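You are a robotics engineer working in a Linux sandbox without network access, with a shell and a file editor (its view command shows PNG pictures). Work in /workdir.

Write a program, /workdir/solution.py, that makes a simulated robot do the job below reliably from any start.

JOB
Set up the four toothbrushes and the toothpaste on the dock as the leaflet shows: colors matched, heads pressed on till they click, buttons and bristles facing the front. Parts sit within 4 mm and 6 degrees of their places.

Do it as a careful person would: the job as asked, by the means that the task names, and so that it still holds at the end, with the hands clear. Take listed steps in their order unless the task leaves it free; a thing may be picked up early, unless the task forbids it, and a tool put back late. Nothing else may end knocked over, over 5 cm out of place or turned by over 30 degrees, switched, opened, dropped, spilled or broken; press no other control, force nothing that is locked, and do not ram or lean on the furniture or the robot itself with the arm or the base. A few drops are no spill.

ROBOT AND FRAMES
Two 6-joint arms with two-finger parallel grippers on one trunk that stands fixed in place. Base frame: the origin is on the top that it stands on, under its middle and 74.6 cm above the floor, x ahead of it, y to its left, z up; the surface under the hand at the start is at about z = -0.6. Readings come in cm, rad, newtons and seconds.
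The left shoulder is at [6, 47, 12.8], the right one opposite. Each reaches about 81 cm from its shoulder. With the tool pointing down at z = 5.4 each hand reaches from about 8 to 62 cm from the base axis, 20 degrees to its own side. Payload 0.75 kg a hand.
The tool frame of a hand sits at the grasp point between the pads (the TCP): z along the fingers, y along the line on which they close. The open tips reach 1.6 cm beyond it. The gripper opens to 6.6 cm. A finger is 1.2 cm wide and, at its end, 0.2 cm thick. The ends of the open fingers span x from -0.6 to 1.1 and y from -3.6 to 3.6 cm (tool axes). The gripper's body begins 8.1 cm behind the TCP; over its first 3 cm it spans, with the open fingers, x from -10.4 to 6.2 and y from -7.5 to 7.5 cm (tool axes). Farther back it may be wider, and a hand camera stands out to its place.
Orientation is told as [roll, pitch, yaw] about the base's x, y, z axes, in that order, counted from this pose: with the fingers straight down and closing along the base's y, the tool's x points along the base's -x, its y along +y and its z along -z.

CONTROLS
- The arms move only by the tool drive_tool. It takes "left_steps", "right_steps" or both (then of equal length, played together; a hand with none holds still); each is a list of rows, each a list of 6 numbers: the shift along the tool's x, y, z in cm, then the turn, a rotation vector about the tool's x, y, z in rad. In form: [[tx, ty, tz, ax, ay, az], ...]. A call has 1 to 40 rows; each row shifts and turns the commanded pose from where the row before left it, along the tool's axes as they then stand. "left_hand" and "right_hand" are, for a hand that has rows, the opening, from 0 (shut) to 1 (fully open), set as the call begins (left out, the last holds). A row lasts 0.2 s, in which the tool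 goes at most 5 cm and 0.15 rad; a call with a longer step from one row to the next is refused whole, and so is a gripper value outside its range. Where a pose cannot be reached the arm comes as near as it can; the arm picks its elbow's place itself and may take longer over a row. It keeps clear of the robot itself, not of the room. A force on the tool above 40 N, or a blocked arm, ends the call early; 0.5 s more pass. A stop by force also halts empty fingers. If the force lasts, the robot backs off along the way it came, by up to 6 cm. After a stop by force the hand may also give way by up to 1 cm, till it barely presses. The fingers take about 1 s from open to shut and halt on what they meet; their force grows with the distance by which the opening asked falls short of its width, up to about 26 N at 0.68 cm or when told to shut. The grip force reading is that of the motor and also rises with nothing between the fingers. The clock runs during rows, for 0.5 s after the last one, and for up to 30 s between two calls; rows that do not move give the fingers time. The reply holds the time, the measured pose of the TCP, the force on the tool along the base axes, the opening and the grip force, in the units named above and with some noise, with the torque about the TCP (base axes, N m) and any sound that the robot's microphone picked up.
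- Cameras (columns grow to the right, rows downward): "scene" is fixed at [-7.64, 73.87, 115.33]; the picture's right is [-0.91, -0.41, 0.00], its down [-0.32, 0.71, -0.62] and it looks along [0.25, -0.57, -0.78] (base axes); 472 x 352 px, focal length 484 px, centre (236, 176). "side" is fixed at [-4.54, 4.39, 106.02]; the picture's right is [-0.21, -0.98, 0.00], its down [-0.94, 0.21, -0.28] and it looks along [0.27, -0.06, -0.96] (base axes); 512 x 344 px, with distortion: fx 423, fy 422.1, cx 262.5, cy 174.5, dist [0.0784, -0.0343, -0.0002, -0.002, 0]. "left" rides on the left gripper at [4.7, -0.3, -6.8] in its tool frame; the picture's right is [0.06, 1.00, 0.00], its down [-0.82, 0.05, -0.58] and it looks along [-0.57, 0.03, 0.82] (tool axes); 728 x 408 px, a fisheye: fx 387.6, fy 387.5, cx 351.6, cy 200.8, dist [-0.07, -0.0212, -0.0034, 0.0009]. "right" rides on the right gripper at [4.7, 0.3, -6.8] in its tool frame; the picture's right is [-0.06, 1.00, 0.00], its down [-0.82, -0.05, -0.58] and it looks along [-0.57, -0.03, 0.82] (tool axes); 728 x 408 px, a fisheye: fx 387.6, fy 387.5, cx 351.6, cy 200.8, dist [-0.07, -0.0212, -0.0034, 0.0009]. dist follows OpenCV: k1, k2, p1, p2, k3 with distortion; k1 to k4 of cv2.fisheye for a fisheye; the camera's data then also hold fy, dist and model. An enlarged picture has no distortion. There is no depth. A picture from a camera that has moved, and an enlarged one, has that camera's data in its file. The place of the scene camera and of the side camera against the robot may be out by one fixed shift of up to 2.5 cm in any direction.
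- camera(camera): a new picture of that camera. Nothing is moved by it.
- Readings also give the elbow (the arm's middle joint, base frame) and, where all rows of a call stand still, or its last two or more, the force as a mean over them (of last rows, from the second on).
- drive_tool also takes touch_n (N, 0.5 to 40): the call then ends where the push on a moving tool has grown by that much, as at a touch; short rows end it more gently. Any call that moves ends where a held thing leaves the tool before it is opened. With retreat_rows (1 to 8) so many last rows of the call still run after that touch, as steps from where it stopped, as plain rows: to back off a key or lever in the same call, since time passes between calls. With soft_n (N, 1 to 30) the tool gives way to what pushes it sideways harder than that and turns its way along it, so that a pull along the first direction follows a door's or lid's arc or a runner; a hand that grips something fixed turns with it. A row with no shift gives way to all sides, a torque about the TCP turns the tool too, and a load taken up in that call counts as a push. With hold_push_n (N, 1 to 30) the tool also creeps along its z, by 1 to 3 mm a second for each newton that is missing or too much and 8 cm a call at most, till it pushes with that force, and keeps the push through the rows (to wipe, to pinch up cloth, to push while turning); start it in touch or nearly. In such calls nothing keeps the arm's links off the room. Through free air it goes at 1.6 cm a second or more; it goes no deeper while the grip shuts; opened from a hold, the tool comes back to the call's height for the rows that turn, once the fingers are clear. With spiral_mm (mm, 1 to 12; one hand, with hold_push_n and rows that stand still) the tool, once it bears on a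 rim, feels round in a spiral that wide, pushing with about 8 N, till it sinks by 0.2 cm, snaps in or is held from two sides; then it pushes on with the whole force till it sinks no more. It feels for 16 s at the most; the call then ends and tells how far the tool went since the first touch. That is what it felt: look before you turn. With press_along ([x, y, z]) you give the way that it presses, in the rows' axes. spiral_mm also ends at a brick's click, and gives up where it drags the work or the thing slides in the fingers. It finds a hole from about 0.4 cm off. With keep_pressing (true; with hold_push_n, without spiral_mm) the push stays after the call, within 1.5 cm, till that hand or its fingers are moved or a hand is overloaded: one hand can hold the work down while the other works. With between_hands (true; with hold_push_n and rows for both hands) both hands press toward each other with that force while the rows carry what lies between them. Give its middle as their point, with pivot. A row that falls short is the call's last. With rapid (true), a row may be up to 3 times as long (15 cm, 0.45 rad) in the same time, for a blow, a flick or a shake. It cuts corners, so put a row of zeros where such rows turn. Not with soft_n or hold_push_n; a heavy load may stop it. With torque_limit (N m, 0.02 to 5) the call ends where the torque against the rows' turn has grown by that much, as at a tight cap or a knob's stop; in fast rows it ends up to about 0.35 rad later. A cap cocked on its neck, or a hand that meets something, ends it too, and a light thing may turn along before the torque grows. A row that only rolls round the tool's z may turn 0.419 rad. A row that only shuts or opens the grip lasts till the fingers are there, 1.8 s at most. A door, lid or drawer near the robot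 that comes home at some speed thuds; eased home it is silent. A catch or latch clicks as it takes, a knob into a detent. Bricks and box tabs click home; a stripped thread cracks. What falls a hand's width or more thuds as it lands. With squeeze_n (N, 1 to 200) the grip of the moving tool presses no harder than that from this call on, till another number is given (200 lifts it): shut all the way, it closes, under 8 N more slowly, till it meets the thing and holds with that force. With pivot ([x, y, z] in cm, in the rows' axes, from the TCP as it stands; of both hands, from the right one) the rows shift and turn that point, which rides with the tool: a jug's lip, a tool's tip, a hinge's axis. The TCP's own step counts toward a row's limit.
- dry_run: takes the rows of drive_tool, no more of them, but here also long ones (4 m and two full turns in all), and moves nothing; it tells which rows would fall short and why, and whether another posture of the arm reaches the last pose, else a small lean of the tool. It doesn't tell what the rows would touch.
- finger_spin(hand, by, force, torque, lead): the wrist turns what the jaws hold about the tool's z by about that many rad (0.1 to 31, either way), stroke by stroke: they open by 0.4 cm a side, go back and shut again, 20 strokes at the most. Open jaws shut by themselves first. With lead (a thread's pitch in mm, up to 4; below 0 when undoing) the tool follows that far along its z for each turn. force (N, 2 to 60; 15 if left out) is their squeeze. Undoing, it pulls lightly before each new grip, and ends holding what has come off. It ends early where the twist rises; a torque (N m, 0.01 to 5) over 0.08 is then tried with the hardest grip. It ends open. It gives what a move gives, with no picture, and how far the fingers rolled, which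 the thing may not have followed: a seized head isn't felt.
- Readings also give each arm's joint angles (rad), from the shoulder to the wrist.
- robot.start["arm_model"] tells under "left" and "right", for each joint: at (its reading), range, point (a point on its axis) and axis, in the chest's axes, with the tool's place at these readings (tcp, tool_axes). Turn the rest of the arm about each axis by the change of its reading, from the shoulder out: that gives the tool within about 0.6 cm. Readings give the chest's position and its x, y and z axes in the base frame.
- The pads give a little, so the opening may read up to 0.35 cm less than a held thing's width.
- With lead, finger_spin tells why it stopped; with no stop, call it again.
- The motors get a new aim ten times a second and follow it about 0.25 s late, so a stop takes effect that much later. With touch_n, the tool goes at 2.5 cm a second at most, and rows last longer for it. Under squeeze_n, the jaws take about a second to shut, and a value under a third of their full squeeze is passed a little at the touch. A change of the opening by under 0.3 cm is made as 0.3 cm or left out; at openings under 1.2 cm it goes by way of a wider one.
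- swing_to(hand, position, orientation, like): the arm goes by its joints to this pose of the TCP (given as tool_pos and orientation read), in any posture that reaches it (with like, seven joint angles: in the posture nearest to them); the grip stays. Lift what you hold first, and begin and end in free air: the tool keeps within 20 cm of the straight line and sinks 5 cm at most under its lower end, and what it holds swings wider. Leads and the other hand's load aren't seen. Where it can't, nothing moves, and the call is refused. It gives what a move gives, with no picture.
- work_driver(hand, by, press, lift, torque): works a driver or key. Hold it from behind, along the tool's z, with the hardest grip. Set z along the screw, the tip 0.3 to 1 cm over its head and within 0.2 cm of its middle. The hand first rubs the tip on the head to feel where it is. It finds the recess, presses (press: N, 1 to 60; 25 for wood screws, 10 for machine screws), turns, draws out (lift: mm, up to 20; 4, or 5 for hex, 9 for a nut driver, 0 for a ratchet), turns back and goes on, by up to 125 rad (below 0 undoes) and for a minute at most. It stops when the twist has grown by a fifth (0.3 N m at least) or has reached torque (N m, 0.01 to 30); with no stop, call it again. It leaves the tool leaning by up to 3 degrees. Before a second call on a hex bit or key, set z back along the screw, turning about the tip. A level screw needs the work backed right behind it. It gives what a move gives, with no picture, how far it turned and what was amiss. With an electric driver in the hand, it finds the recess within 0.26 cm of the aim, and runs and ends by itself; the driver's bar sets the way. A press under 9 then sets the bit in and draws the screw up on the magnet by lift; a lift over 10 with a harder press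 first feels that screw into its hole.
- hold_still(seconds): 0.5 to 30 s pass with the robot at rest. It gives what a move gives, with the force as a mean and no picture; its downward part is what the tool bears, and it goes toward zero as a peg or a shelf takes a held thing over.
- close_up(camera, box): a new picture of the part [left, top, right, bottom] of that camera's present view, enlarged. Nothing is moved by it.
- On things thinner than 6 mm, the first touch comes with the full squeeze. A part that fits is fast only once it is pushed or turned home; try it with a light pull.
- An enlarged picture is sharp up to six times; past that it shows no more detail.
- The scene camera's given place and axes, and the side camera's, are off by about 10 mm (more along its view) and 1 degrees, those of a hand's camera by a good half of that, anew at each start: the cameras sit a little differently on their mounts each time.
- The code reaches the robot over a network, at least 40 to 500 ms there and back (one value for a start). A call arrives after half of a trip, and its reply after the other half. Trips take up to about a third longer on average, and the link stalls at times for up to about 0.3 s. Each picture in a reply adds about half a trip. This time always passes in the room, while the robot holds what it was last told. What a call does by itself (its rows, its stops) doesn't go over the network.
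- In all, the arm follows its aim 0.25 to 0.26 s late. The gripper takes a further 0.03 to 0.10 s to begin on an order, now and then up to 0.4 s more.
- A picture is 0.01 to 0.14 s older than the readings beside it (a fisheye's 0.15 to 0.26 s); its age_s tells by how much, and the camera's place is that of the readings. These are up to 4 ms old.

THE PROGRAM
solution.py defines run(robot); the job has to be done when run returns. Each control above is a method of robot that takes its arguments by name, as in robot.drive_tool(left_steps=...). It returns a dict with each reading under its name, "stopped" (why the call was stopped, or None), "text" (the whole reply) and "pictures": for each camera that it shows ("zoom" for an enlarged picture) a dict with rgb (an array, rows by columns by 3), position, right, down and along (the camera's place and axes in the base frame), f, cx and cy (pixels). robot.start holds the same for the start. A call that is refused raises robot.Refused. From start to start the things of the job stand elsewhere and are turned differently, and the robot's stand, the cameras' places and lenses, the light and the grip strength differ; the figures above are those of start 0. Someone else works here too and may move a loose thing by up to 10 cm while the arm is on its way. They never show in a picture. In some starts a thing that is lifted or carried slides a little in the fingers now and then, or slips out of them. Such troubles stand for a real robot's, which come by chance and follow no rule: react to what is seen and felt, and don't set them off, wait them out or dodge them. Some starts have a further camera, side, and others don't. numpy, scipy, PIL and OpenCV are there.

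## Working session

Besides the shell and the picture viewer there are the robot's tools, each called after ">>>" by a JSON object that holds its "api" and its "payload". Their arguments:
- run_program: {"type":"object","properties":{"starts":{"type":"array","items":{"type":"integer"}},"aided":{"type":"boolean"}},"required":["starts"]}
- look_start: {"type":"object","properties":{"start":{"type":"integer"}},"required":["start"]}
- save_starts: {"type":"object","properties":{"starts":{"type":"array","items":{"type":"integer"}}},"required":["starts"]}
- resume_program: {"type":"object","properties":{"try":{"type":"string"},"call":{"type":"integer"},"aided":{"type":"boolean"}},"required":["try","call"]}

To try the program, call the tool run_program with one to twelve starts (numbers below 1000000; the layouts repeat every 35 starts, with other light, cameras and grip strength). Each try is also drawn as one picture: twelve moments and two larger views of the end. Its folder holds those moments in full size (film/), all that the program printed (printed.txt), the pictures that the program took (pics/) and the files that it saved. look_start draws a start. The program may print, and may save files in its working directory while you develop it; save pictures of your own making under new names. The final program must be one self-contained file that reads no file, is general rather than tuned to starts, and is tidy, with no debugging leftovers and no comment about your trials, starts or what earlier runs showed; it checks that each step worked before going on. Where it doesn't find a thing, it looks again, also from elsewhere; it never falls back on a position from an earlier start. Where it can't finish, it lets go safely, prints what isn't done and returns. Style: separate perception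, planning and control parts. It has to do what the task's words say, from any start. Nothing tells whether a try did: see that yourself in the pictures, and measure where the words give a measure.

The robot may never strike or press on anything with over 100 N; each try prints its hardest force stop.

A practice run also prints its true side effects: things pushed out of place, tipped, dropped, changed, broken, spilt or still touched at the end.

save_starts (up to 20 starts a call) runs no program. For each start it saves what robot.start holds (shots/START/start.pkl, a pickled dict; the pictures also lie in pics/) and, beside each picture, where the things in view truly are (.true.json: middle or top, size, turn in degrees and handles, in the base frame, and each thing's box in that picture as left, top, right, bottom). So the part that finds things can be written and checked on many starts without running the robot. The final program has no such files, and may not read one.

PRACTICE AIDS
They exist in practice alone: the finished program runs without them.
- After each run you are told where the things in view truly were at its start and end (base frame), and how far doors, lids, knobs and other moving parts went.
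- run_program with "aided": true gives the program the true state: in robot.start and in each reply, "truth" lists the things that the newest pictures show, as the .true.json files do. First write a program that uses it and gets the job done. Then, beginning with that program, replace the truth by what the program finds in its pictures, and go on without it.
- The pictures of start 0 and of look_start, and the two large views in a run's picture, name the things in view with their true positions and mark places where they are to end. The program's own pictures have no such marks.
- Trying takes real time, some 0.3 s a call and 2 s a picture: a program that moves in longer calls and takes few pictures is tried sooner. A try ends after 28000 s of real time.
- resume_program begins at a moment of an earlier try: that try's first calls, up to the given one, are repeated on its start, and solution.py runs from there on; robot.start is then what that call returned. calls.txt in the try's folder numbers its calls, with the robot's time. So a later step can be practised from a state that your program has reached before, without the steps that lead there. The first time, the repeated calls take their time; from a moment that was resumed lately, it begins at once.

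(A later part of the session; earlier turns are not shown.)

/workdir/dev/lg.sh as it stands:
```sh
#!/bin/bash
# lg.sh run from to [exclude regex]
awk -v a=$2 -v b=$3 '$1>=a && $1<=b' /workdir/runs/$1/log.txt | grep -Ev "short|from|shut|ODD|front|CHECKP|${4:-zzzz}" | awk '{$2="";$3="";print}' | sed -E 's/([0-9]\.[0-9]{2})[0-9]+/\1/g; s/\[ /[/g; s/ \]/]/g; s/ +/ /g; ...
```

View /workdir/view/m.png

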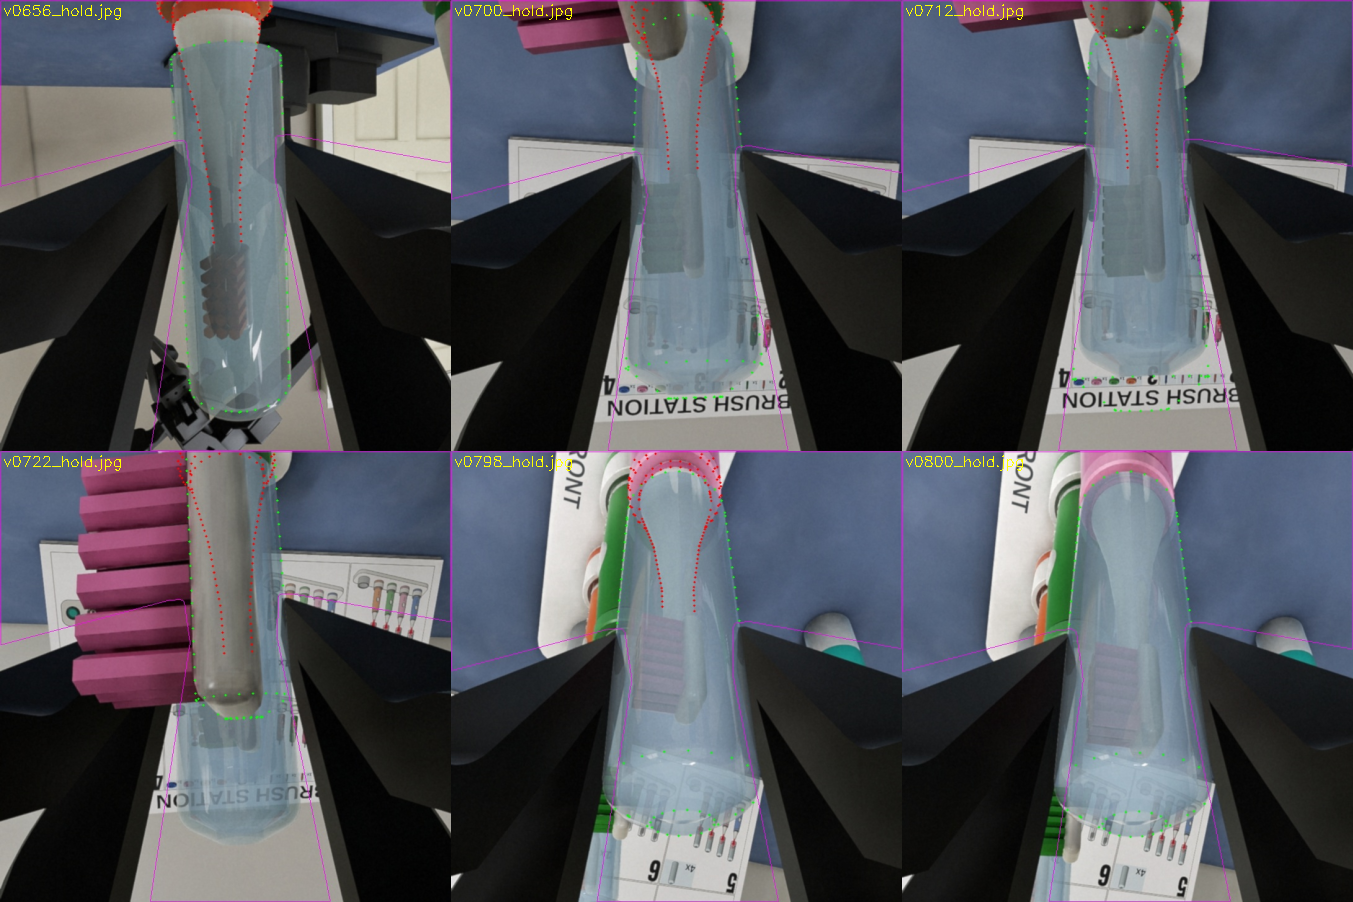

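```bash
cd /workdir; n=$(grep "SETBACK" runs/034_start5/log.txt | awk '{print $1}'); dev/lg.sh 034_start5 $((n-14)) $((n+2)); echo; awk '$1>=200 && $1<=290' runs/034_start15/log.txt | grep -E "front|from|fine|TWIST|PUT" | cut -c1-130
```

```text
499 refit green handle .90 .10 [-.06 .08 .00] tilt .1 | T [-.05 .07 -.1] tilt 0 dyaw -1.4
499 refit green head .94 1.0 [.11 -.00 .02] tilt 1.1
499 DONE green head [.00 .11 .02 -.01 -.01 -.00] None
502 refit wood tray .65 .73 [-.20 -.09 .07] tilt .1
503 refit pink head .88 1.0 [.02 -.04 -.07] tilt 100.2 | T [-.14 .17 -.06] tilt 100
504 refit pink head .84 1.0 [.00 .00 -.03] tilt 99.6 | T [-.14 .17 -.06] tilt 100
504 PICK pink head 10.92 right 5 pitch 79.61 [22.01 -42.97 2.07] [.30 -.21 2.61 -.00 .87 2.68]
507 refit pink head .88 1.0 [.00 .07 .26] tilt 101.4 | T [-.18 .11 -.21] tilt 100
510 at [.40 .14 -.51 -.01 .01 -.01]

 202  362.3    36   front 0 0 1.131 1.131
 202  362.3    36   from -29.56 42.796
 202  362.3    36   fine 0.402 | T [-0.1  -0.11 -0.1 ] tilt 0 dyaw -0.7
 208  370.9    37   front 0 14 0.142 0.0
 210  374.3    37   front 1 31 0.248 -1.005
 212  378.1    37   front 2 30 0.221 -0.856
 214  381.3    37   front 3 27 0.3 -0.871
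 214  381.3    37   from 113.526 44.54
 221  393.1    38 PUT orange handle True 0.0 hold 10.715  77.987 [-1.08   0.288  1.559  0.209  1.231 -1.238]
 239  416.9    39   front 0 19 0.319 0.146
 239  416.9    39   from 71.122 58.657
 241  419.6    39   front 1 32 0.47 -0.67
 241  419.6    39   from 73.657 44.113
 243  422.4    39   front 2 31 0.416 -0.688
 243  422.4    39   from 72.926 45.667
 245  425.2    40   front 3 32 0.46 -0.626
 245  425.2    40   from 73.742 41.127
 245  425.2    40 TWIST orange handle left -59.998 -59.998 pitch 51.824 [-0.757  0.222  1.97  -0.865  0.772  1.655]
 254  439.4    40   front 0 15 0.34 0.081
 254  439.4    40   from -73.685 21.079
 256  443.1    41   front 1 5 0.447 -1.138
 256  443.1    41   from -77.612 28.351
 258  446.0    41   front 2 5 0.373 -1.256
 258  446.0    41   from -81.678 39.473
 260  450.0    41   front 3 9 0.387 -0.685
 260  450.0    41   from -114.205 44.324
 260  450.0    41 TWIST orange handle left 57.296 57.296 pitch 52.09 [-0.751  0.587  1.364 -0.566  1.557  2.238]
 269  467.3    42   front 0 20 0.265 0.162
 269  467.3    42   from -103.01 19.726
 271  472.0    42   front 1 6 0.249 -1.065
 274  480.9    42   front 2 7 0.668 -1.177
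 274  480.9    42   from -62.375 34.648
 276  483.2    43   front 3 0 1.863 1.863
 276  483.2    43   from -20.575 43.992
 276  483.2    43   fine 5.39 | T [-0.02 -0.03 -0.07] tilt 0 dyaw -0.4
 276  483.2    43 TWIST orange handle left -12.41 -12.41 pitch 52.064 [-0.72   0.318  1.821 -0.789  1.018  1.848]
 287  506.4    43   front 0 0 1.069 1.069
 287  506.4    43   from 22.384 49.65
 287  506.4    43   fine 0.717 | T [-0.01 -0.16 -0.11] tilt 0 dyaw -0.6
```

```bash
cd /workdir && wc -l src/*.py && cat src/90_job.py
```

```text
   132 src/00_geometry.py
    76 src/05_arm.py
   145 src/10_shapes.py
   214 src/15_models.py
   104 src/20_view.py
    89 src/30_fit.py
    79 src/35_search.py
    95 src/37_detect.py
    43 src/38_spin.py
    72 src/39_calibration.py
   125 src/50_paths.py
   156 src/55_grasps.py
   192 src/70_control.py
   278 src/80_job.py
   291 src/90_job.py
  2091 total
# ======================================================================================
# The job
# ======================================================================================

class Job(Cell):
    """Takes, places, turns and presses the parts."""

    SQUARE = 2.5 * DEG

    def spaces_for(self, part):
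        handling = HANDLING[part.shape]
        return {side: self.space(arm, hand_balls(handling.opening, handling.width), [part])
                for side, arm in self.arms.items()}

    def route(self, part, stopovers=4):
        return Route(part.shape, self.spaces_for(part), np.array([part.goal] + free_spots(self.scene, stopovers)))

    def take(self, arm, part, tool):
        """Close the fingers on a part, after a last look from close by."""
        handling, planned, middle = HANDLING[part.shape], part.pose, part.middle
        if abs(arm.width - handling.opening) > 0.3:
            arm.grip(handling.opening)
        self.travel(arm, arm.true.angles(tool @ shift(BACK_OFF)))
        if not self.refit(arm.look(around(part.corners, 0.5)), part, 0.25) or norm(part.middle - middle) > 0.8:
            raise Setback(f'the {part.name} has moved')
        tool = part.pose @ inverse(planned) @ tool
        arm.slide(tool, pace=0.4)
        for allowed in (0.18, 0.3):
            miss = apply(tool - arm.tool, PINCH[None])[0]
            if norm(miss) > allowed:
                arm.come_again(tool[:3, :3] @ BACK_OFF / 2, miss)
        LOG('  at', to_twist(inverse(tool) @ arm.tool))
        arm.grip(0, squeeze_n=handling.squeeze)
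        LOG('  shut', arm.width, arm.reply[arm.side + '_grasp_force'])
        if abs(arm.width - handling.width) > 0.6:
            arm.grip(handling.opening)
            arm.slide(arm.tool @ shift(BACK_OFF))
            raise Setback(f'the fingers missed the {part.name}')
        arm.load, arm.in_hand = part, centred(inverse(arm.tool) @ part.pose)
        arm.stance, arm.hitches = part.shape.stance(part.pose), 0
        part.held, part.pose = True, None

    def check_hold(self, arm, points=np.zeros((0, 3))):
        """See how the load sits in the fingers; return the view, which also shows the points."""
        part = arm.load
        for margin in (0.5, 3):
            if arm.width < 0.3:
                raise Setback(f'the {part.name} has slipped out')
            view = arm.look(np.vstack([around(apply(arm.load_pose, part.shape.corners), margin), points]))
            fit = fit_in_hand(view, part.shape, arm.tool, arm.in_hand)
            LOG('  hold', fit.score, fit.shown, arm.width, to_twist(inverse(arm.tool @ shift(PINCH)) @ fit.pose @ inverse(arm.in_hand) @ shift(PINCH)), DEV.compare(part, fit.pose))
            SHOW('hold', view, (part.shape, fit.pose))
            if fit.score > (0.5 if margin < 1 else 0.4) and fit.shown > 0.1:
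                arm.in_hand = inverse(arm.tool) @ fit.pose
                return view
        raise Setback(f'the {part.name} does not sit well in the fingers')

    def check_seat(self, arm, slack):
        """See the load and as much as shows of its seat in one picture, so that the arm's errors drop out."""
        part, support = arm.load, arm.load.support
        view = self.check_hold(arm, around(part.mouth, 5 if support.shape is DOCK else 0.6))
        stack = [other for other in self.scene.parts if other.support is support and support.shape is HANDLE]
        screens = self.scene.screens(stack + [support]) + [(part.shape, arm.load_pose)]
        doubt = spread(support.pose, shift(part.mouth.mean(0)), slack, [0.004, 0.004, slack / 15])
        fit = fit_shape([view], SEATS[part.shape], support.pose, doubt, screens)
        LOG('  seat', fit.score, fit.shown, ((fit.pose - part.support.pose) @ part.seat @ shift(HANDLING[part.shape].gates[-1]))[:3, 3], 'tilt %.1f' % (tilt_of(fit.pose) / DEG), 'eye', view.eye - part.goal[:3, 3])
        SHOW('hold', view, (part.shape, None), (SEATS[part.shape], fit.pose))
        if fit.good(0.08):
            support.pose = fit.pose
        return fit.good(0.08)

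    def release(self, arm, pose):
        """Let go of the load, which should come to rest in the given pose; back off and see whether it did."""
        part = arm.load
        arm.load, part.held, part.pose = None, False, pose
        arm.grip(HANDLING[part.shape].opening)
        arm.slide(arm.tool @ shift(BACK_OFF))
        view = arm.look(around(part.corners, 2))
        if part.support.shape is HANDLE and part.sits(2):
            self.refit(view, part.support, 0.15)
        if not self.refit(view, part, 0.2) and part.pose is not None:
            self.examine(part)

    def pick(self, part):
        self.examine(part)
        if part.shape in FRONTS and not part.front_known:
            self.find_front(part)
        if part.shape is COVER and tilt_of(part.pose) > 1:
            self.find_open_end(part)
        if self.scene.missing():
            raise Setback(f'something near the {part.name} has moved')
        plan = None
        for stopovers in (0, 4):
            route = self.route(part, stopovers)
            with suppress(Setback):
                plan = route.pick(part, self.scene.ground(part.middle[None])[0, 2])
                if plan[0] < 6.5:
                    break
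        if plan is None:
            raise Setback(f'the {part.name} cannot be taken where it is')
        arm, tool = self.arms[plan[1]], plan[2]
        LOG('PICK', part.name, *plan[:2], len(route.poses), 'pitch', np.arcsin(-tool[2, 2]) / DEG, tool[:3, 3], arm.true.angles(tool))
        self.take(arm, part, tool)
        on_brush = arm.load_pose[2, 3] > HANDLE_SHOULDER
        arm.slide(up(HANDLING[part.shape].rise + 1.5 if on_brush else 3.5) @ arm.tool, pace=0.3)
        self.check_hold(arm)
        return arm, route

    def put(self, arm, route, aside=False):
        """Bring the load to its seat, or else to the best spot on the table."""
        as_it_is = arm.load.shape.stance(arm.load_pose)
        at_goal, target = route.place(arm.side, arm.in_hand, [arm.stance, as_it_is, up(1.5) @ as_it_is], aside)
        LOG('PUT', arm.load.name, at_goal, yaw_of(inverse(arm.load.goal) @ target) / DEG, 'hold', (inverse(arm.in_hand) @ shift(PINCH))[2, 3], 'flipped' * int(arm.in_hand[0, 2] > 0), np.arcsin(-arm.in_hand[2, 2]) / DEG, arm.true.angles(target @ inverse(arm.in_hand)))
        if at_goal:
            target = self.seat(arm, turn(2, yaw_of(target)))
        else:
            self.travel(arm, arm.true.angles(up(2) @ target @ inverse(arm.in_hand)))
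            with suppress(Setback):
                self.check_hold(arm)
            arm.slide(up(0.6) @ target @ inverse(arm.in_hand), pace=0.15)
            arm.glide(UPWARD * (target - arm.load_pose)[2, 3])
        self.release(arm, target)

    def seat(self, arm, attitude):
        """Lower the load onto its seat; return its pose there."""
        part, handling = arm.load, HANDLING[arm.load.shape]
        hover = UPWARD * (handling.rise + 2)

        def tool_for(place):
            return shift(part.over_seat(place)) @ attitude @ inverse(arm.in_hand)

        self.sight(part.support, part.mouth, cone=np.pi, near=arm.true.angles(tool_for(hover)))
        if not self.check_seat(arm, 0.25):
            self.examine(part.support)
        self.travel(arm, arm.true.angles(tool_for(hover)))
        self.check_hold(arm)
        try:
            for gate in handling.gates:
                # The camera is least sure of distances, so further tries are spread along its line of sight.
                ahead = unit((arm.load_pose - arm.true.camera(arm.q))[:3, 3] * LEVEL)
                for distance in (0, 0.12, -0.12, 0.24, -0.24):
                    arm.slide(tool_for(gate + 2 * UPWARD), tool_for(gate + 0.5 * UPWARD), pace=0.2)
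                    self.line_up(arm, gate, ahead * distance + RANDOM.normal(0, 0.07, 3) * LEVEL * (part.setbacks > 0))
                    if self.lower(arm, gate[2] - 0.42) < 0.22:
                        break
                else:
                    raise Setback(f'the {part.name} does not go on')
            if self.lower(arm, handling.lift + 0.05) > 0.4:
                raise Setback(f'the {part.name} did not go home')
        except Setback:
            arm.slide(up(part.over_seat(hover)[2] - arm.load_pose[2, 3]) @ arm.tool, pace=0.3)
            raise
        return shift(part.over_seat(UPWARD * handling.lift)) @ attitude

    def line_up(self, arm, gate, aside):
        """Come down to a gate again and again, till the load's foot is seen right over it."""
        for allowed in (0.05, 0.06, 0.08, 0.12, np.inf):
            self.check_seat(arm, 0.1)
            miss = arm.load.over_seat(gate + 0.5 * UPWARD) + aside - arm.load_pose[:3, 3]
            LOG('  over', miss, aside)
            if norm(miss * [1, 1, 0.12]) < allowed:
                return
            arm.come_again(2.6 * UPWARD, miss)

    def lower(self, arm, height):
        """Go on straight down till the load is at a height over its seat; return by how much it fell short."""
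        floor = arm.load.goal[2, 3] + height
        arm.glide(UPWARD * min(floor - arm.load_pose[2, 3], 0))
        self.check_hold(arm)
        LOG('  down', height, (arm.load_pose - arm.load.goal)[:3, 3], 'tilt %.1f' % (tilt_of(arm.load_pose) / DEG), arm.reply[arm.side + '_force'])
        return arm.load_pose[2, 3] - floor

    def twist(self, part):
        """Turn a part on its seat toward the front; a head that gets there is pressed on."""
        angle = -yaw_of(part.offset) if part.front_known or abs(yaw_of(part.offset)) > 0.5 else 1.0
        side, tool, stroke = plan_twist(self.spaces_for(part), part, angle)
        arm = self.arms[side]
        LOG('TWIST', part.name, side, angle / DEG, stroke / DEG, 'pitch', np.arcsin(-tool[2, 2]) / DEG, arm.true.angles(tool))
        self.take(arm, part, tool)
        pose = shift(arm.load_pose[:3, 3]) @ turn(2, yaw_of(arm.load_pose))
        arc = pose @ turn(2, np.linspace(0, stroke, 2 + int(abs(stroke) / 0.15))[1:]) @ inverse(arm.in_hand)
        try:
            arm.slide(*arc, pace=0.6)
            LOG('  turned', to_twist(inverse(pose @ turn(2, stroke)) @ arm.load_pose))
            if part.shape is HEAD and abs(angle) < 15 * DEG and stroke == angle:
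                self.press(arm, arc[-1])
        finally:
            pose[2, 3] = part.goal[2, 3] if part.clicked else arm.load_pose[2, 3]
            self.release(arm, pose @ turn(2, yaw_of(inverse(pose) @ arm.load_pose)))

    def press(self, arm, tool):
        """Press the held head down harder and harder, till it clicks."""
        for force in (6, 12, 16, 20, 23, 26, 29, 32):
            arm.bear_down(up(arm.tool[2, 3] - tool[2, 3]) @ tool, force)
            LOG('  press', force, to_twist(shift(-tool[:3, 3]) @ arm.tool @ inverse(tool) @ shift(tool[:3, 3])), arm.reply[arm.side + '_force'], arm.width, arm.reply.get('heard'))
            if arm.load.clicked or arm.tool[2, 3] < tool[2, 3] - 2:
                break
        arm.bear_down(arm.tool, 0)

    def advance(self, part):
        """Do the next thing that a part needs."""
        holder = self.holder
        if holder and holder.width < 0.3:
            holder.load.lose(holder.tool[:3, 3])
            holder.load = None
        elif self.scene.missing():
            self.search()
        elif holder:
            holder.hitches += 1
            self.put(holder, self.route(holder.load), aside=holder.hitches > 2)
        elif not part.sits(1.15 * HANDLING[part.shape].lift):
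            self.put(*self.pick(part))
        elif part.shape not in FRONTS or part.clicked:
            part.done = True
        else:
            self.find_front(part)
            if part.pose is None:
                return
            if part.shape is HANDLE and part.front_known and abs(yaw_of(part.offset)) < self.SQUARE:
                part.done = True
            else:
                self.twist(part)

    def do_step(self, parts):
        """Seat the parts of one of the leaflet's steps, the one with the longest way first."""
        places = [part.middle for part in parts if part.pose is not None]
        queue = [part for part in parts if not part.done]
        if not self.scene.missing():
            queue.sort(key=lambda part: -norm(part.goal[:3, 3] - np.mean(places, 0)))
        while queue:
            part = queue[0]
            part.tries += 1
            if part.tries > 40:
                raise Stuck(f'the {part.name} could not be seated')
            try:
                self.advance(part)
            except Setback as setback:
                print(f'Trying anew: {setback}')
                LOG('SETBACK', setback)
                part.setbacks += 1
                if not part.held:
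                    queue.append(queue.pop(0))
            if part.done:
                LOG('DONE', part.name, to_twist(part.offset), DEV.save(self, part.name))
                queue.remove(part)

    def inspect(self):
        """Look over the finished work; what does not pass has to be done again."""
        handles, _, _, covers, pastes = self.scene.steps
        for part in handles + covers + pastes:
            with suppress(Setback):
                if part.shape is HANDLE:
                    self.find_front(part)
                else:
                    self.examine(part)
            part.done = part.done and not self.scene.missing() and part.sits()
            if part.done and part.shape is HANDLE:
                part.done = part.front_known and abs(yaw_of(part.offset)) < 1.5 * self.SQUARE
            LOG('INSPECT', part.name, part.done, part.pose is not None and part.support.pose is not None and to_twist(part.offset))

    def do_all(self):
        """Take the leaflet's steps in their order, till the work passes inspection."""
        for _ in range(4):
            for parts in self.scene.steps:
                self.do_step(parts)
            self.inspect()
            if all(part.done for part in self.scene.parts):
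                return

    def withdraw(self):
        """Set down what is still held, and take both hands away."""
        for _ in range(3):
            with suppress(Setback):
                if self.holder:
                    self.put(self.holder, self.route(self.holder.load), aside=True)
                for arm in self.arms.values():
                    self.park(arm)


def run(robot):
    job = Job(robot)
    try:
        job.wake()
        job.search(job.calibrate())
        job.do_all()
    except (Setback, Stuck) as trouble:
        print(f'Giving up: {trouble}')
    finally:
        job.withdraw()
    left = [part.name for part in job.scene.parts if not part.done]
    print('Not done: ' + ', '.join(left) if left else 'All parts are in their places.')
```

```bash
cd /workdir && cat src/80_job.py
```

```text
# ======================================================================================
# The robot at its table: moving about and looking
# ======================================================================================

ABOVE_ALL = 19.0
UPWARD, LEVEL = np.array([[0, 0, 1.0], [1, 1, 0]])


class Cell:
    """Moves the arms safely and keeps the scene up to date."""

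    REST = np.array([0, -0.7, 1.7, 0, 1.7, 0])

    def __init__(self, robot):
        self.arms = {side: Arm(robot, side) for side in SIDES}
        self.scene = Scene({side: arm.nominal.base[:3, 3] for side, arm in self.arms.items()})

    @property
    def holder(self):
        return next((arm for arm in self.arms.values() if arm.load), None)

    def space(self, arm, balls=None, without=()):
        """An arm's room; while a thing is missing, the hand has to stay above all."""
        other = SIDES[1 - SIDES.index(arm.side)]
        solids = self.scene.solids(without) + [(PARKED_ARM, self.scene.bases[other])]
        if self.scene.leaflet.pose is None:
            solids.append((Shape('unseen').box([52, -70, 0], [99, 70, 30]), np.eye(4)))
        return Space(arm.true, solids, arm.balls() if balls is None else balls, ABOVE_ALL * bool(self.scene.missing()))

    def travel(self, arm, q):
        if not in_range(q):
            raise Setback(f'the {arm.side} arm cannot reach there')
        if np.abs(q - arm.q).max() > 0.01:
            for other in self.arms.values():
                if other is not arm:
                    self.park(other)
            arm.follow(self.space(arm).path(arm.q, q), 0.8 if arm.load else 1)

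    def park(self, arm):
        if np.abs(arm.q - self.REST).max() > 0.1:
            arm.follow(self.space(arm).path(arm.q, self.REST))

    def open_wide(self, arm):
        """Take empty fingers out of their camera's way."""
        if not arm.load and arm.width < 6 and self.space(arm, hand_balls(FULL_OPENING)).room(arm.q[None])[0] > 1:
            arm.grip(FULL_OPENING)

    def wake(self):
        """Lift both hands over everything and draw them back."""
        for arm in self.arms.values():
            arm.take_aim()
            arm.grip(FULL_OPENING)
            inward = (arm.true.base - arm.tool)[:3, 3] * [1, 1, 0]
            rise = max(30 - arm.tool[2, 3], 1)
            arm.slide(shift(unit(inward) * max(norm(inward) - 30, 0) + [0, 0, rise]) @ arm.tool, pace=1)

    def calibrate(self):
        """Sight the dock from many sides with each hand, to learn where the hands and cameras truly are.

        Returns the views that were taken."""
        calibration = Calibration({side: arm.nominal for side, arm in self.arms.items()})
        dock, taken, hint = self.scene.dock, [], np.array([31.0, 4, 0])
        plate = DOCK.probes[:, :2].reshape(-1, 3)
        for side, arm in self.arms.items():
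            sightings, whites = calibration.sightings[side], []
            for attempt in range(40):
                if dock.pose is None:
                    targets = hint + RANDOM.normal(0, min(1.5 * attempt, 9), (1, 3)) * [1, 1, 0]
                    q = vantages(self.space(arm), targets, (36, 42), (40, 88))
                    cost = arm.true.camera(q)[:, 2, 2] - 3 * arm.sees(q, around(targets, 12)).mean(1)
                else:
                    q = vantages(self.space(arm), dock.middle[None], (26, 40), (40, 88))
                    cost = (0.5 * norm(q - arm.q) - 25 * arm.sees(q, apply(dock.pose, plate)).mean(1)
                            - np.linalg.slogdet(calibration.doubt(side, q) + calibration.NOISE)[1])
                try:
                    self.travel(arm, q[cheapest(cost + RANDOM.normal(0, 0.3 * (attempt - len(sightings)), len(q)))])
                except Setback:
                    continue
                view = arm.look(breadth=0.74)
                taken.append((view, arm, arm.q))
                fits = [find_large([view], dock, slack=(1.1, 0.06))] if len(sightings) < 3 else []
                if dock.pose is not None:
                    doubt = calibration.doubt(side, arm.q) + 9 * calibration.NOISE
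                    fits.append(fit_shape([view], DOCK, dock.pose, doubt, tries=80))
                fit = max(fits, key=lambda fit: fit.score)
                LOG('cal', side, len(q), fit.score, fit.shown)
                if fit.good(0.5):
                    hint = fit.pose[:3, 3]
                if fit.score > 0.65 and fit.shown > (0.9 if len(sightings) < 3 else 0.6):
                    calibration.add_dock(side, arm.q, view, fit)
                    whites.extend(view.pixels_at(apply(fit.pose, plate)))
                    if len(sightings) == 9:
                        calibration.add_fingertips(side, [view for view, _, _ in taken[-9:]])
                    dock.pose = calibration.dock_pose() if any(calibration.sightings.values()) else None
                    for each in self.arms.values():
                        each.true = calibration.kinematics(each.side)
                if len(sightings) == 9:
                    arm.white[:] = np.median(whites, 0)
                    break
            else:
                raise Setback('the dock was not found')
        for view, arm, q in taken:
            view.place(arm.true.camera(q))
        LOG('state', calibration.state, 'cost', (calibration.misfits(calibration.state) ** 2).sum() / 2)
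        return [view for view, _, _ in taken]

    def search(self, views=()):
        """Look from ever new places, first where the missing things are likeliest, till all are found."""
        scene, views = self.scene, deque(views, 12)
        points = np.pad(grid(*WORK_AREA, 4), ((0, 0), (0, 1)), constant_values=2)
        seen = np.zeros(len(points))
        glimpses = []
        for count in range(100):
            for thing in scene.missing():
                if thing.support is None and views:
                    fit = find_large(views, thing, scene.screens())
                    LOG('large', thing.name, fit.score, fit.shown)
                    if fit.score > 0.5 and fit.shown > 0.5:
                        scene.set_down(thing, fit.pose)
                elif count % 10 == 0 and thing.lost_near_seat:
                    with suppress(Setback):
                        self.look_on_seat(thing)
            if not scene.missing():
                return
            worth = 0.2 ** seen * sum(np.exp(-norm(points - [30, 0, 0]) / 30) if thing.last_place is None else
                                      np.exp(-norm((points - thing.last_place)[:, :2]) / 9) for thing in scene.missing())
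            with suppress(Setback):
                arm = self.overlook(points, worth)
                views.append(arm.look())
                seen += (arm.sees(arm.q[None], points)[0] * sharpness(points, views[-1].eye)
                         * np.where(hidden(views[-1].eye, points, scene.screens()), 0.5, 1))
                SHOW('search', views[-1], (TRAY, scene.tray.pose), (LEAFLET, scene.leaflet.pose))
                if all(thing in scene.parts for thing in scene.missing()):
                    self.spot(arm, views[-1], glimpses)
        if scene.missing():
            raise Stuck('not found: ' + ', '.join(thing.name for thing in scene.missing()))

    def look_on_seat(self, part):
        """See whether a missing part is on its seat."""
        self.examine(part.support)
        corners = apply(part.goal, part.shape.corners)
        arm = self.sight(part, corners, cone=70 * DEG)
        view = arm.look(around(corners, 2))
        supposed = copy(part)
        for height in sorted({0, HANDLING[part.shape].lift}):
            supposed.pose = part.goal @ up(height)
            fit = fit_again(view, supposed, self.scene.screens([part.support]), 0.2)
            LOG('  on seat', part.name, height, fit.score, fit.shown)
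            if fit.good(0.5) and part.colour in ('clear', colour_of(view, part.shape, fit.pose)):
                part.pose = fit.pose
                return

    def overlook(self, points, worth):
        """Bring a camera to where it sees the points that are worth most; return its arm."""
        options = []
        for arm in self.arms.values():
            targets = RANDOM.choice(points, 200, p=worth / worth.sum())
            q = vantages(self.space(arm), targets, (28, 42), (45, 75))
            gain = (arm.sees(q, points) * sharpness(points, arm.true.camera(q)[:, None, :3, 3])) @ worth
            options += zip(gain * (1 - 0.1 * norm(q - arm.q)), [arm] * len(q), q)
        _, arm, q = options[cheapest(np.array([-option[0] for option in options]))[0]]
        self.travel(arm, q)
        self.open_wide(arm)
        return arm

    def spot(self, arm, view, glimpses):
        """Look closely wherever a view may show a missing part, and note the parts that are there.

        A part that shows only faintly counts once it agrees with one of the `glimpses` from other places."""
        scene, earlier = self.scene, list(glimpses)
        for shape in (PASTE, HANDLE, RING, HEAD, COVER):
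            kind = [part for part in scene.parts if part.shape is shape and not part.held and not part.done]
            for pose, cov in guesses(view, scene, shape):
                if all(part.pose is not None for part in kind) or overlaps(shape, pose, scene.solids([scene.tray])):
                    continue
                rough = fit_shape([view], shape, pose, cov, scene.screens(), tries=16)
                if rough.score < (0.42 if shape is COVER and tilt_of(pose) < 1 else 0.52) or rough.shown < 0.65:
                    continue
                close = arm.look(around(apply(rough.pose, shape.corners), 0.5))
                fit = fit_shape([close], shape, rough.pose, cov / 2, scene.screens())
                colour = colour_of(close, shape, fit.pose) if fit.good(0.65) else None
                LOG('  guess', shape.name, tilt_of(pose) > 1, rough.score, fit.score, fit.shown, colour, fit.pose[:3, 3])
                SHOW('guess %s %.2f' % (shape.name, fit.score), close, (shape, fit.pose))
                alike = [part for part in kind if part.colour == colour]
                if not alike or overlaps(shape, fit.pose, scene.solids([scene.tray])):
                    continue
                part, middle = min(alike, key=lambda part: part.pose is not None), apply(fit.pose, shape.bounds).mean(0)
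                glimpses.append(middle)
                if fit.score > 0.64 or any(norm(middle - glimpse) < 1 for glimpse in earlier):
                    part.pose, part.front_known = fit.pose, False

    def sight(self, thing, points, side=UPWARD, cone=45 * DEG, near=None):
        """Bring a camera to where it sees points of a thing well, if it can from within a cone round one side;
        return its arm.  A hand with a load does this itself, and close to the posture `near`."""
        middle, screens, options = points.mean(0), self.scene.screens([thing]), []
        for arm in [self.holder] if self.holder else self.arms.values():
            first, space = arm.q if near is None else near, self.space(arm)
            q = np.vstack([first, vantages(space, middle[None], (16, 28), (15, 85)) if near is None else stand_offs(space, near)])
            eyes = arm.true.camera(q)[:, :3, 3]
            cost = ((0.4 if near is None else 2) * norm(q - first) + 8 * (1 - arm.sees(q, points).mean(1))
                    + 0.15 * np.maximum(norm(eyes - middle) - 22, 0)
                    + 5 * np.maximum(np.arccos(unit(eyes - middle) @ unit(side)) - cone, 0))
            options += [(cost[index] + 8 * hidden(eyes[index], points, screens).mean(), arm, q[index])
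                        for index in np.argsort(cost)[:30]]
        _, arm, q = min(options, key=lambda option: option[0])
        self.travel(arm, q)
        return arm

    def refit(self, view, thing, slack=0.3):
        """Update a thing's pose from a view, if it shows there; it is lost if it plainly does not."""
        screens = self.scene.screens([thing]) + [(arm.load.shape, arm.load_pose) for arm in self.arms.values() if arm.load]
        fit = fit_again(view, thing, screens, slack)
        LOG('  refit', thing.name, fit.score, fit.shown, (fit.pose - thing.pose)[:3, 3], 'tilt %.1f' % (tilt_of(fit.pose) / DEG), DEV.compare(thing, fit.pose))
        SHOW('refit', view, (thing.shape, fit.pose))
        if fit.good(0.25):
            thing.pose = fit.pose
        elif fit.score < 0.3 and fit.shown > 0.7 and not thing.done:
            thing.lose(thing.middle)
        return fit.good(0.25)

    def examine(self, thing):
        """Make sure that a thing, and all that is near it, still is where it was."""
        side, cone = UPWARD, (45 if tilt_of(thing.pose) < 1 else 25) * DEG
        for _ in range(3):
            arm = self.sight(thing, thing.corners, side=side, cone=cone)
            self.open_wide(arm)
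            nearby = [other for other in self.scene.parts + [self.scene.tray]
                      if other is not thing and other.pose is not None and not other.done
                      and other.shape.distance(apply(inverse(other.pose), thing.middle[None]), 20)[0] < 10]
            if nearby:
                view = arm.look(around(np.vstack([other.corners for other in nearby]), 1))
                for other in nearby:
                    self.refit(view, other)
            if self.refit(arm.look(around(thing.corners, 1)), thing, 0.5):
                return
            if thing.pose is None:
                break
            side, cone = np.r_[unit(RANDOM.normal(size=2)), 1], 20 * DEG
        else:
            thing.lose(thing.middle)
        raise Setback(f'the {thing.name} is not where it was')

    def find_open_end(self, cover):
        """Look at a lying cover from both ends, to tell which way round it is."""
        views = []
        for sign in (1, -1):
            arm = self.sight(cover, cover.corners, side=sign * cover.pose[:3, 2] + 0.9 * UPWARD, cone=10 * DEG)
            views.append(arm.look(around(cover.corners, 0.5)))
        fits = [[fit_shape([view], COVER, pose, spread(pose, pose, 0.25, 0.02), self.scene.screens()) for view in views]
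                for pose in (cover.pose, cover.pose @ up(COVER.height) @ turn(0, np.pi))]
        LOG('  ends', [[round(fit.score, 2) for fit in pair] for pair in fits], [unit(view.eye - cover.middle) @ cover.pose[:3, 2] for view in views])
        cover.pose = max(fits, key=lambda pair: pair[0].score + pair[1].score)[1].pose

    def find_front(self, part):
        """Turn a handle's or head's pose to where its button or bristles are, as far as they can be seen."""
        shape, stands = part.shape, tilt_of(part.pose) < 1
        evidence, last_eye = np.zeros(len(TURNS)), np.zeros(3)
        for attempt in range(4 if stands else 1):
            side, cone = UPWARD, 70 * DEG
            if stands and (attempt or part.front_known):
                side, cone = (0.45, 32 * DEG) if shape is HANDLE else (1.8, 42 * DEG)
                side = side * UPWARD - part.pose[:3, 1]
            arm = self.sight(part, around(apply(part.pose, FRONTS[shape][0]), 0.8), side=side, cone=cone)
            view = arm.look(part.corners)
            if norm(view.eye - last_eye) < 1 or not self.refit(view, part, 0.15):
                return
            last_eye = view.eye
            evidence += front_evidence(view, shape, part.colour, part.pose)
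            best = np.argmax(evidence + 0.01 * sum(np.roll(evidence, index) for index in range(-8, 9)))
            found = evidence[best] > 0.25
            LOG('  front', attempt, best, evidence[best], evidence[0])
            if not part.front_known or (found and 1 < best < len(TURNS) - 1):
                part.pose, evidence, part.front_known = part.pose @ TURNS[best], np.roll(evidence, -best), False
            angle = fine_turn(view, shape, part.pose, self.scene.screens([part])) if found else None
            if angle is not None:
                part.pose, part.front_known = part.pose @ turn(2, angle), True
                LOG('  fine', angle / DEG, DEV.compare(part, part.pose))
                return
```

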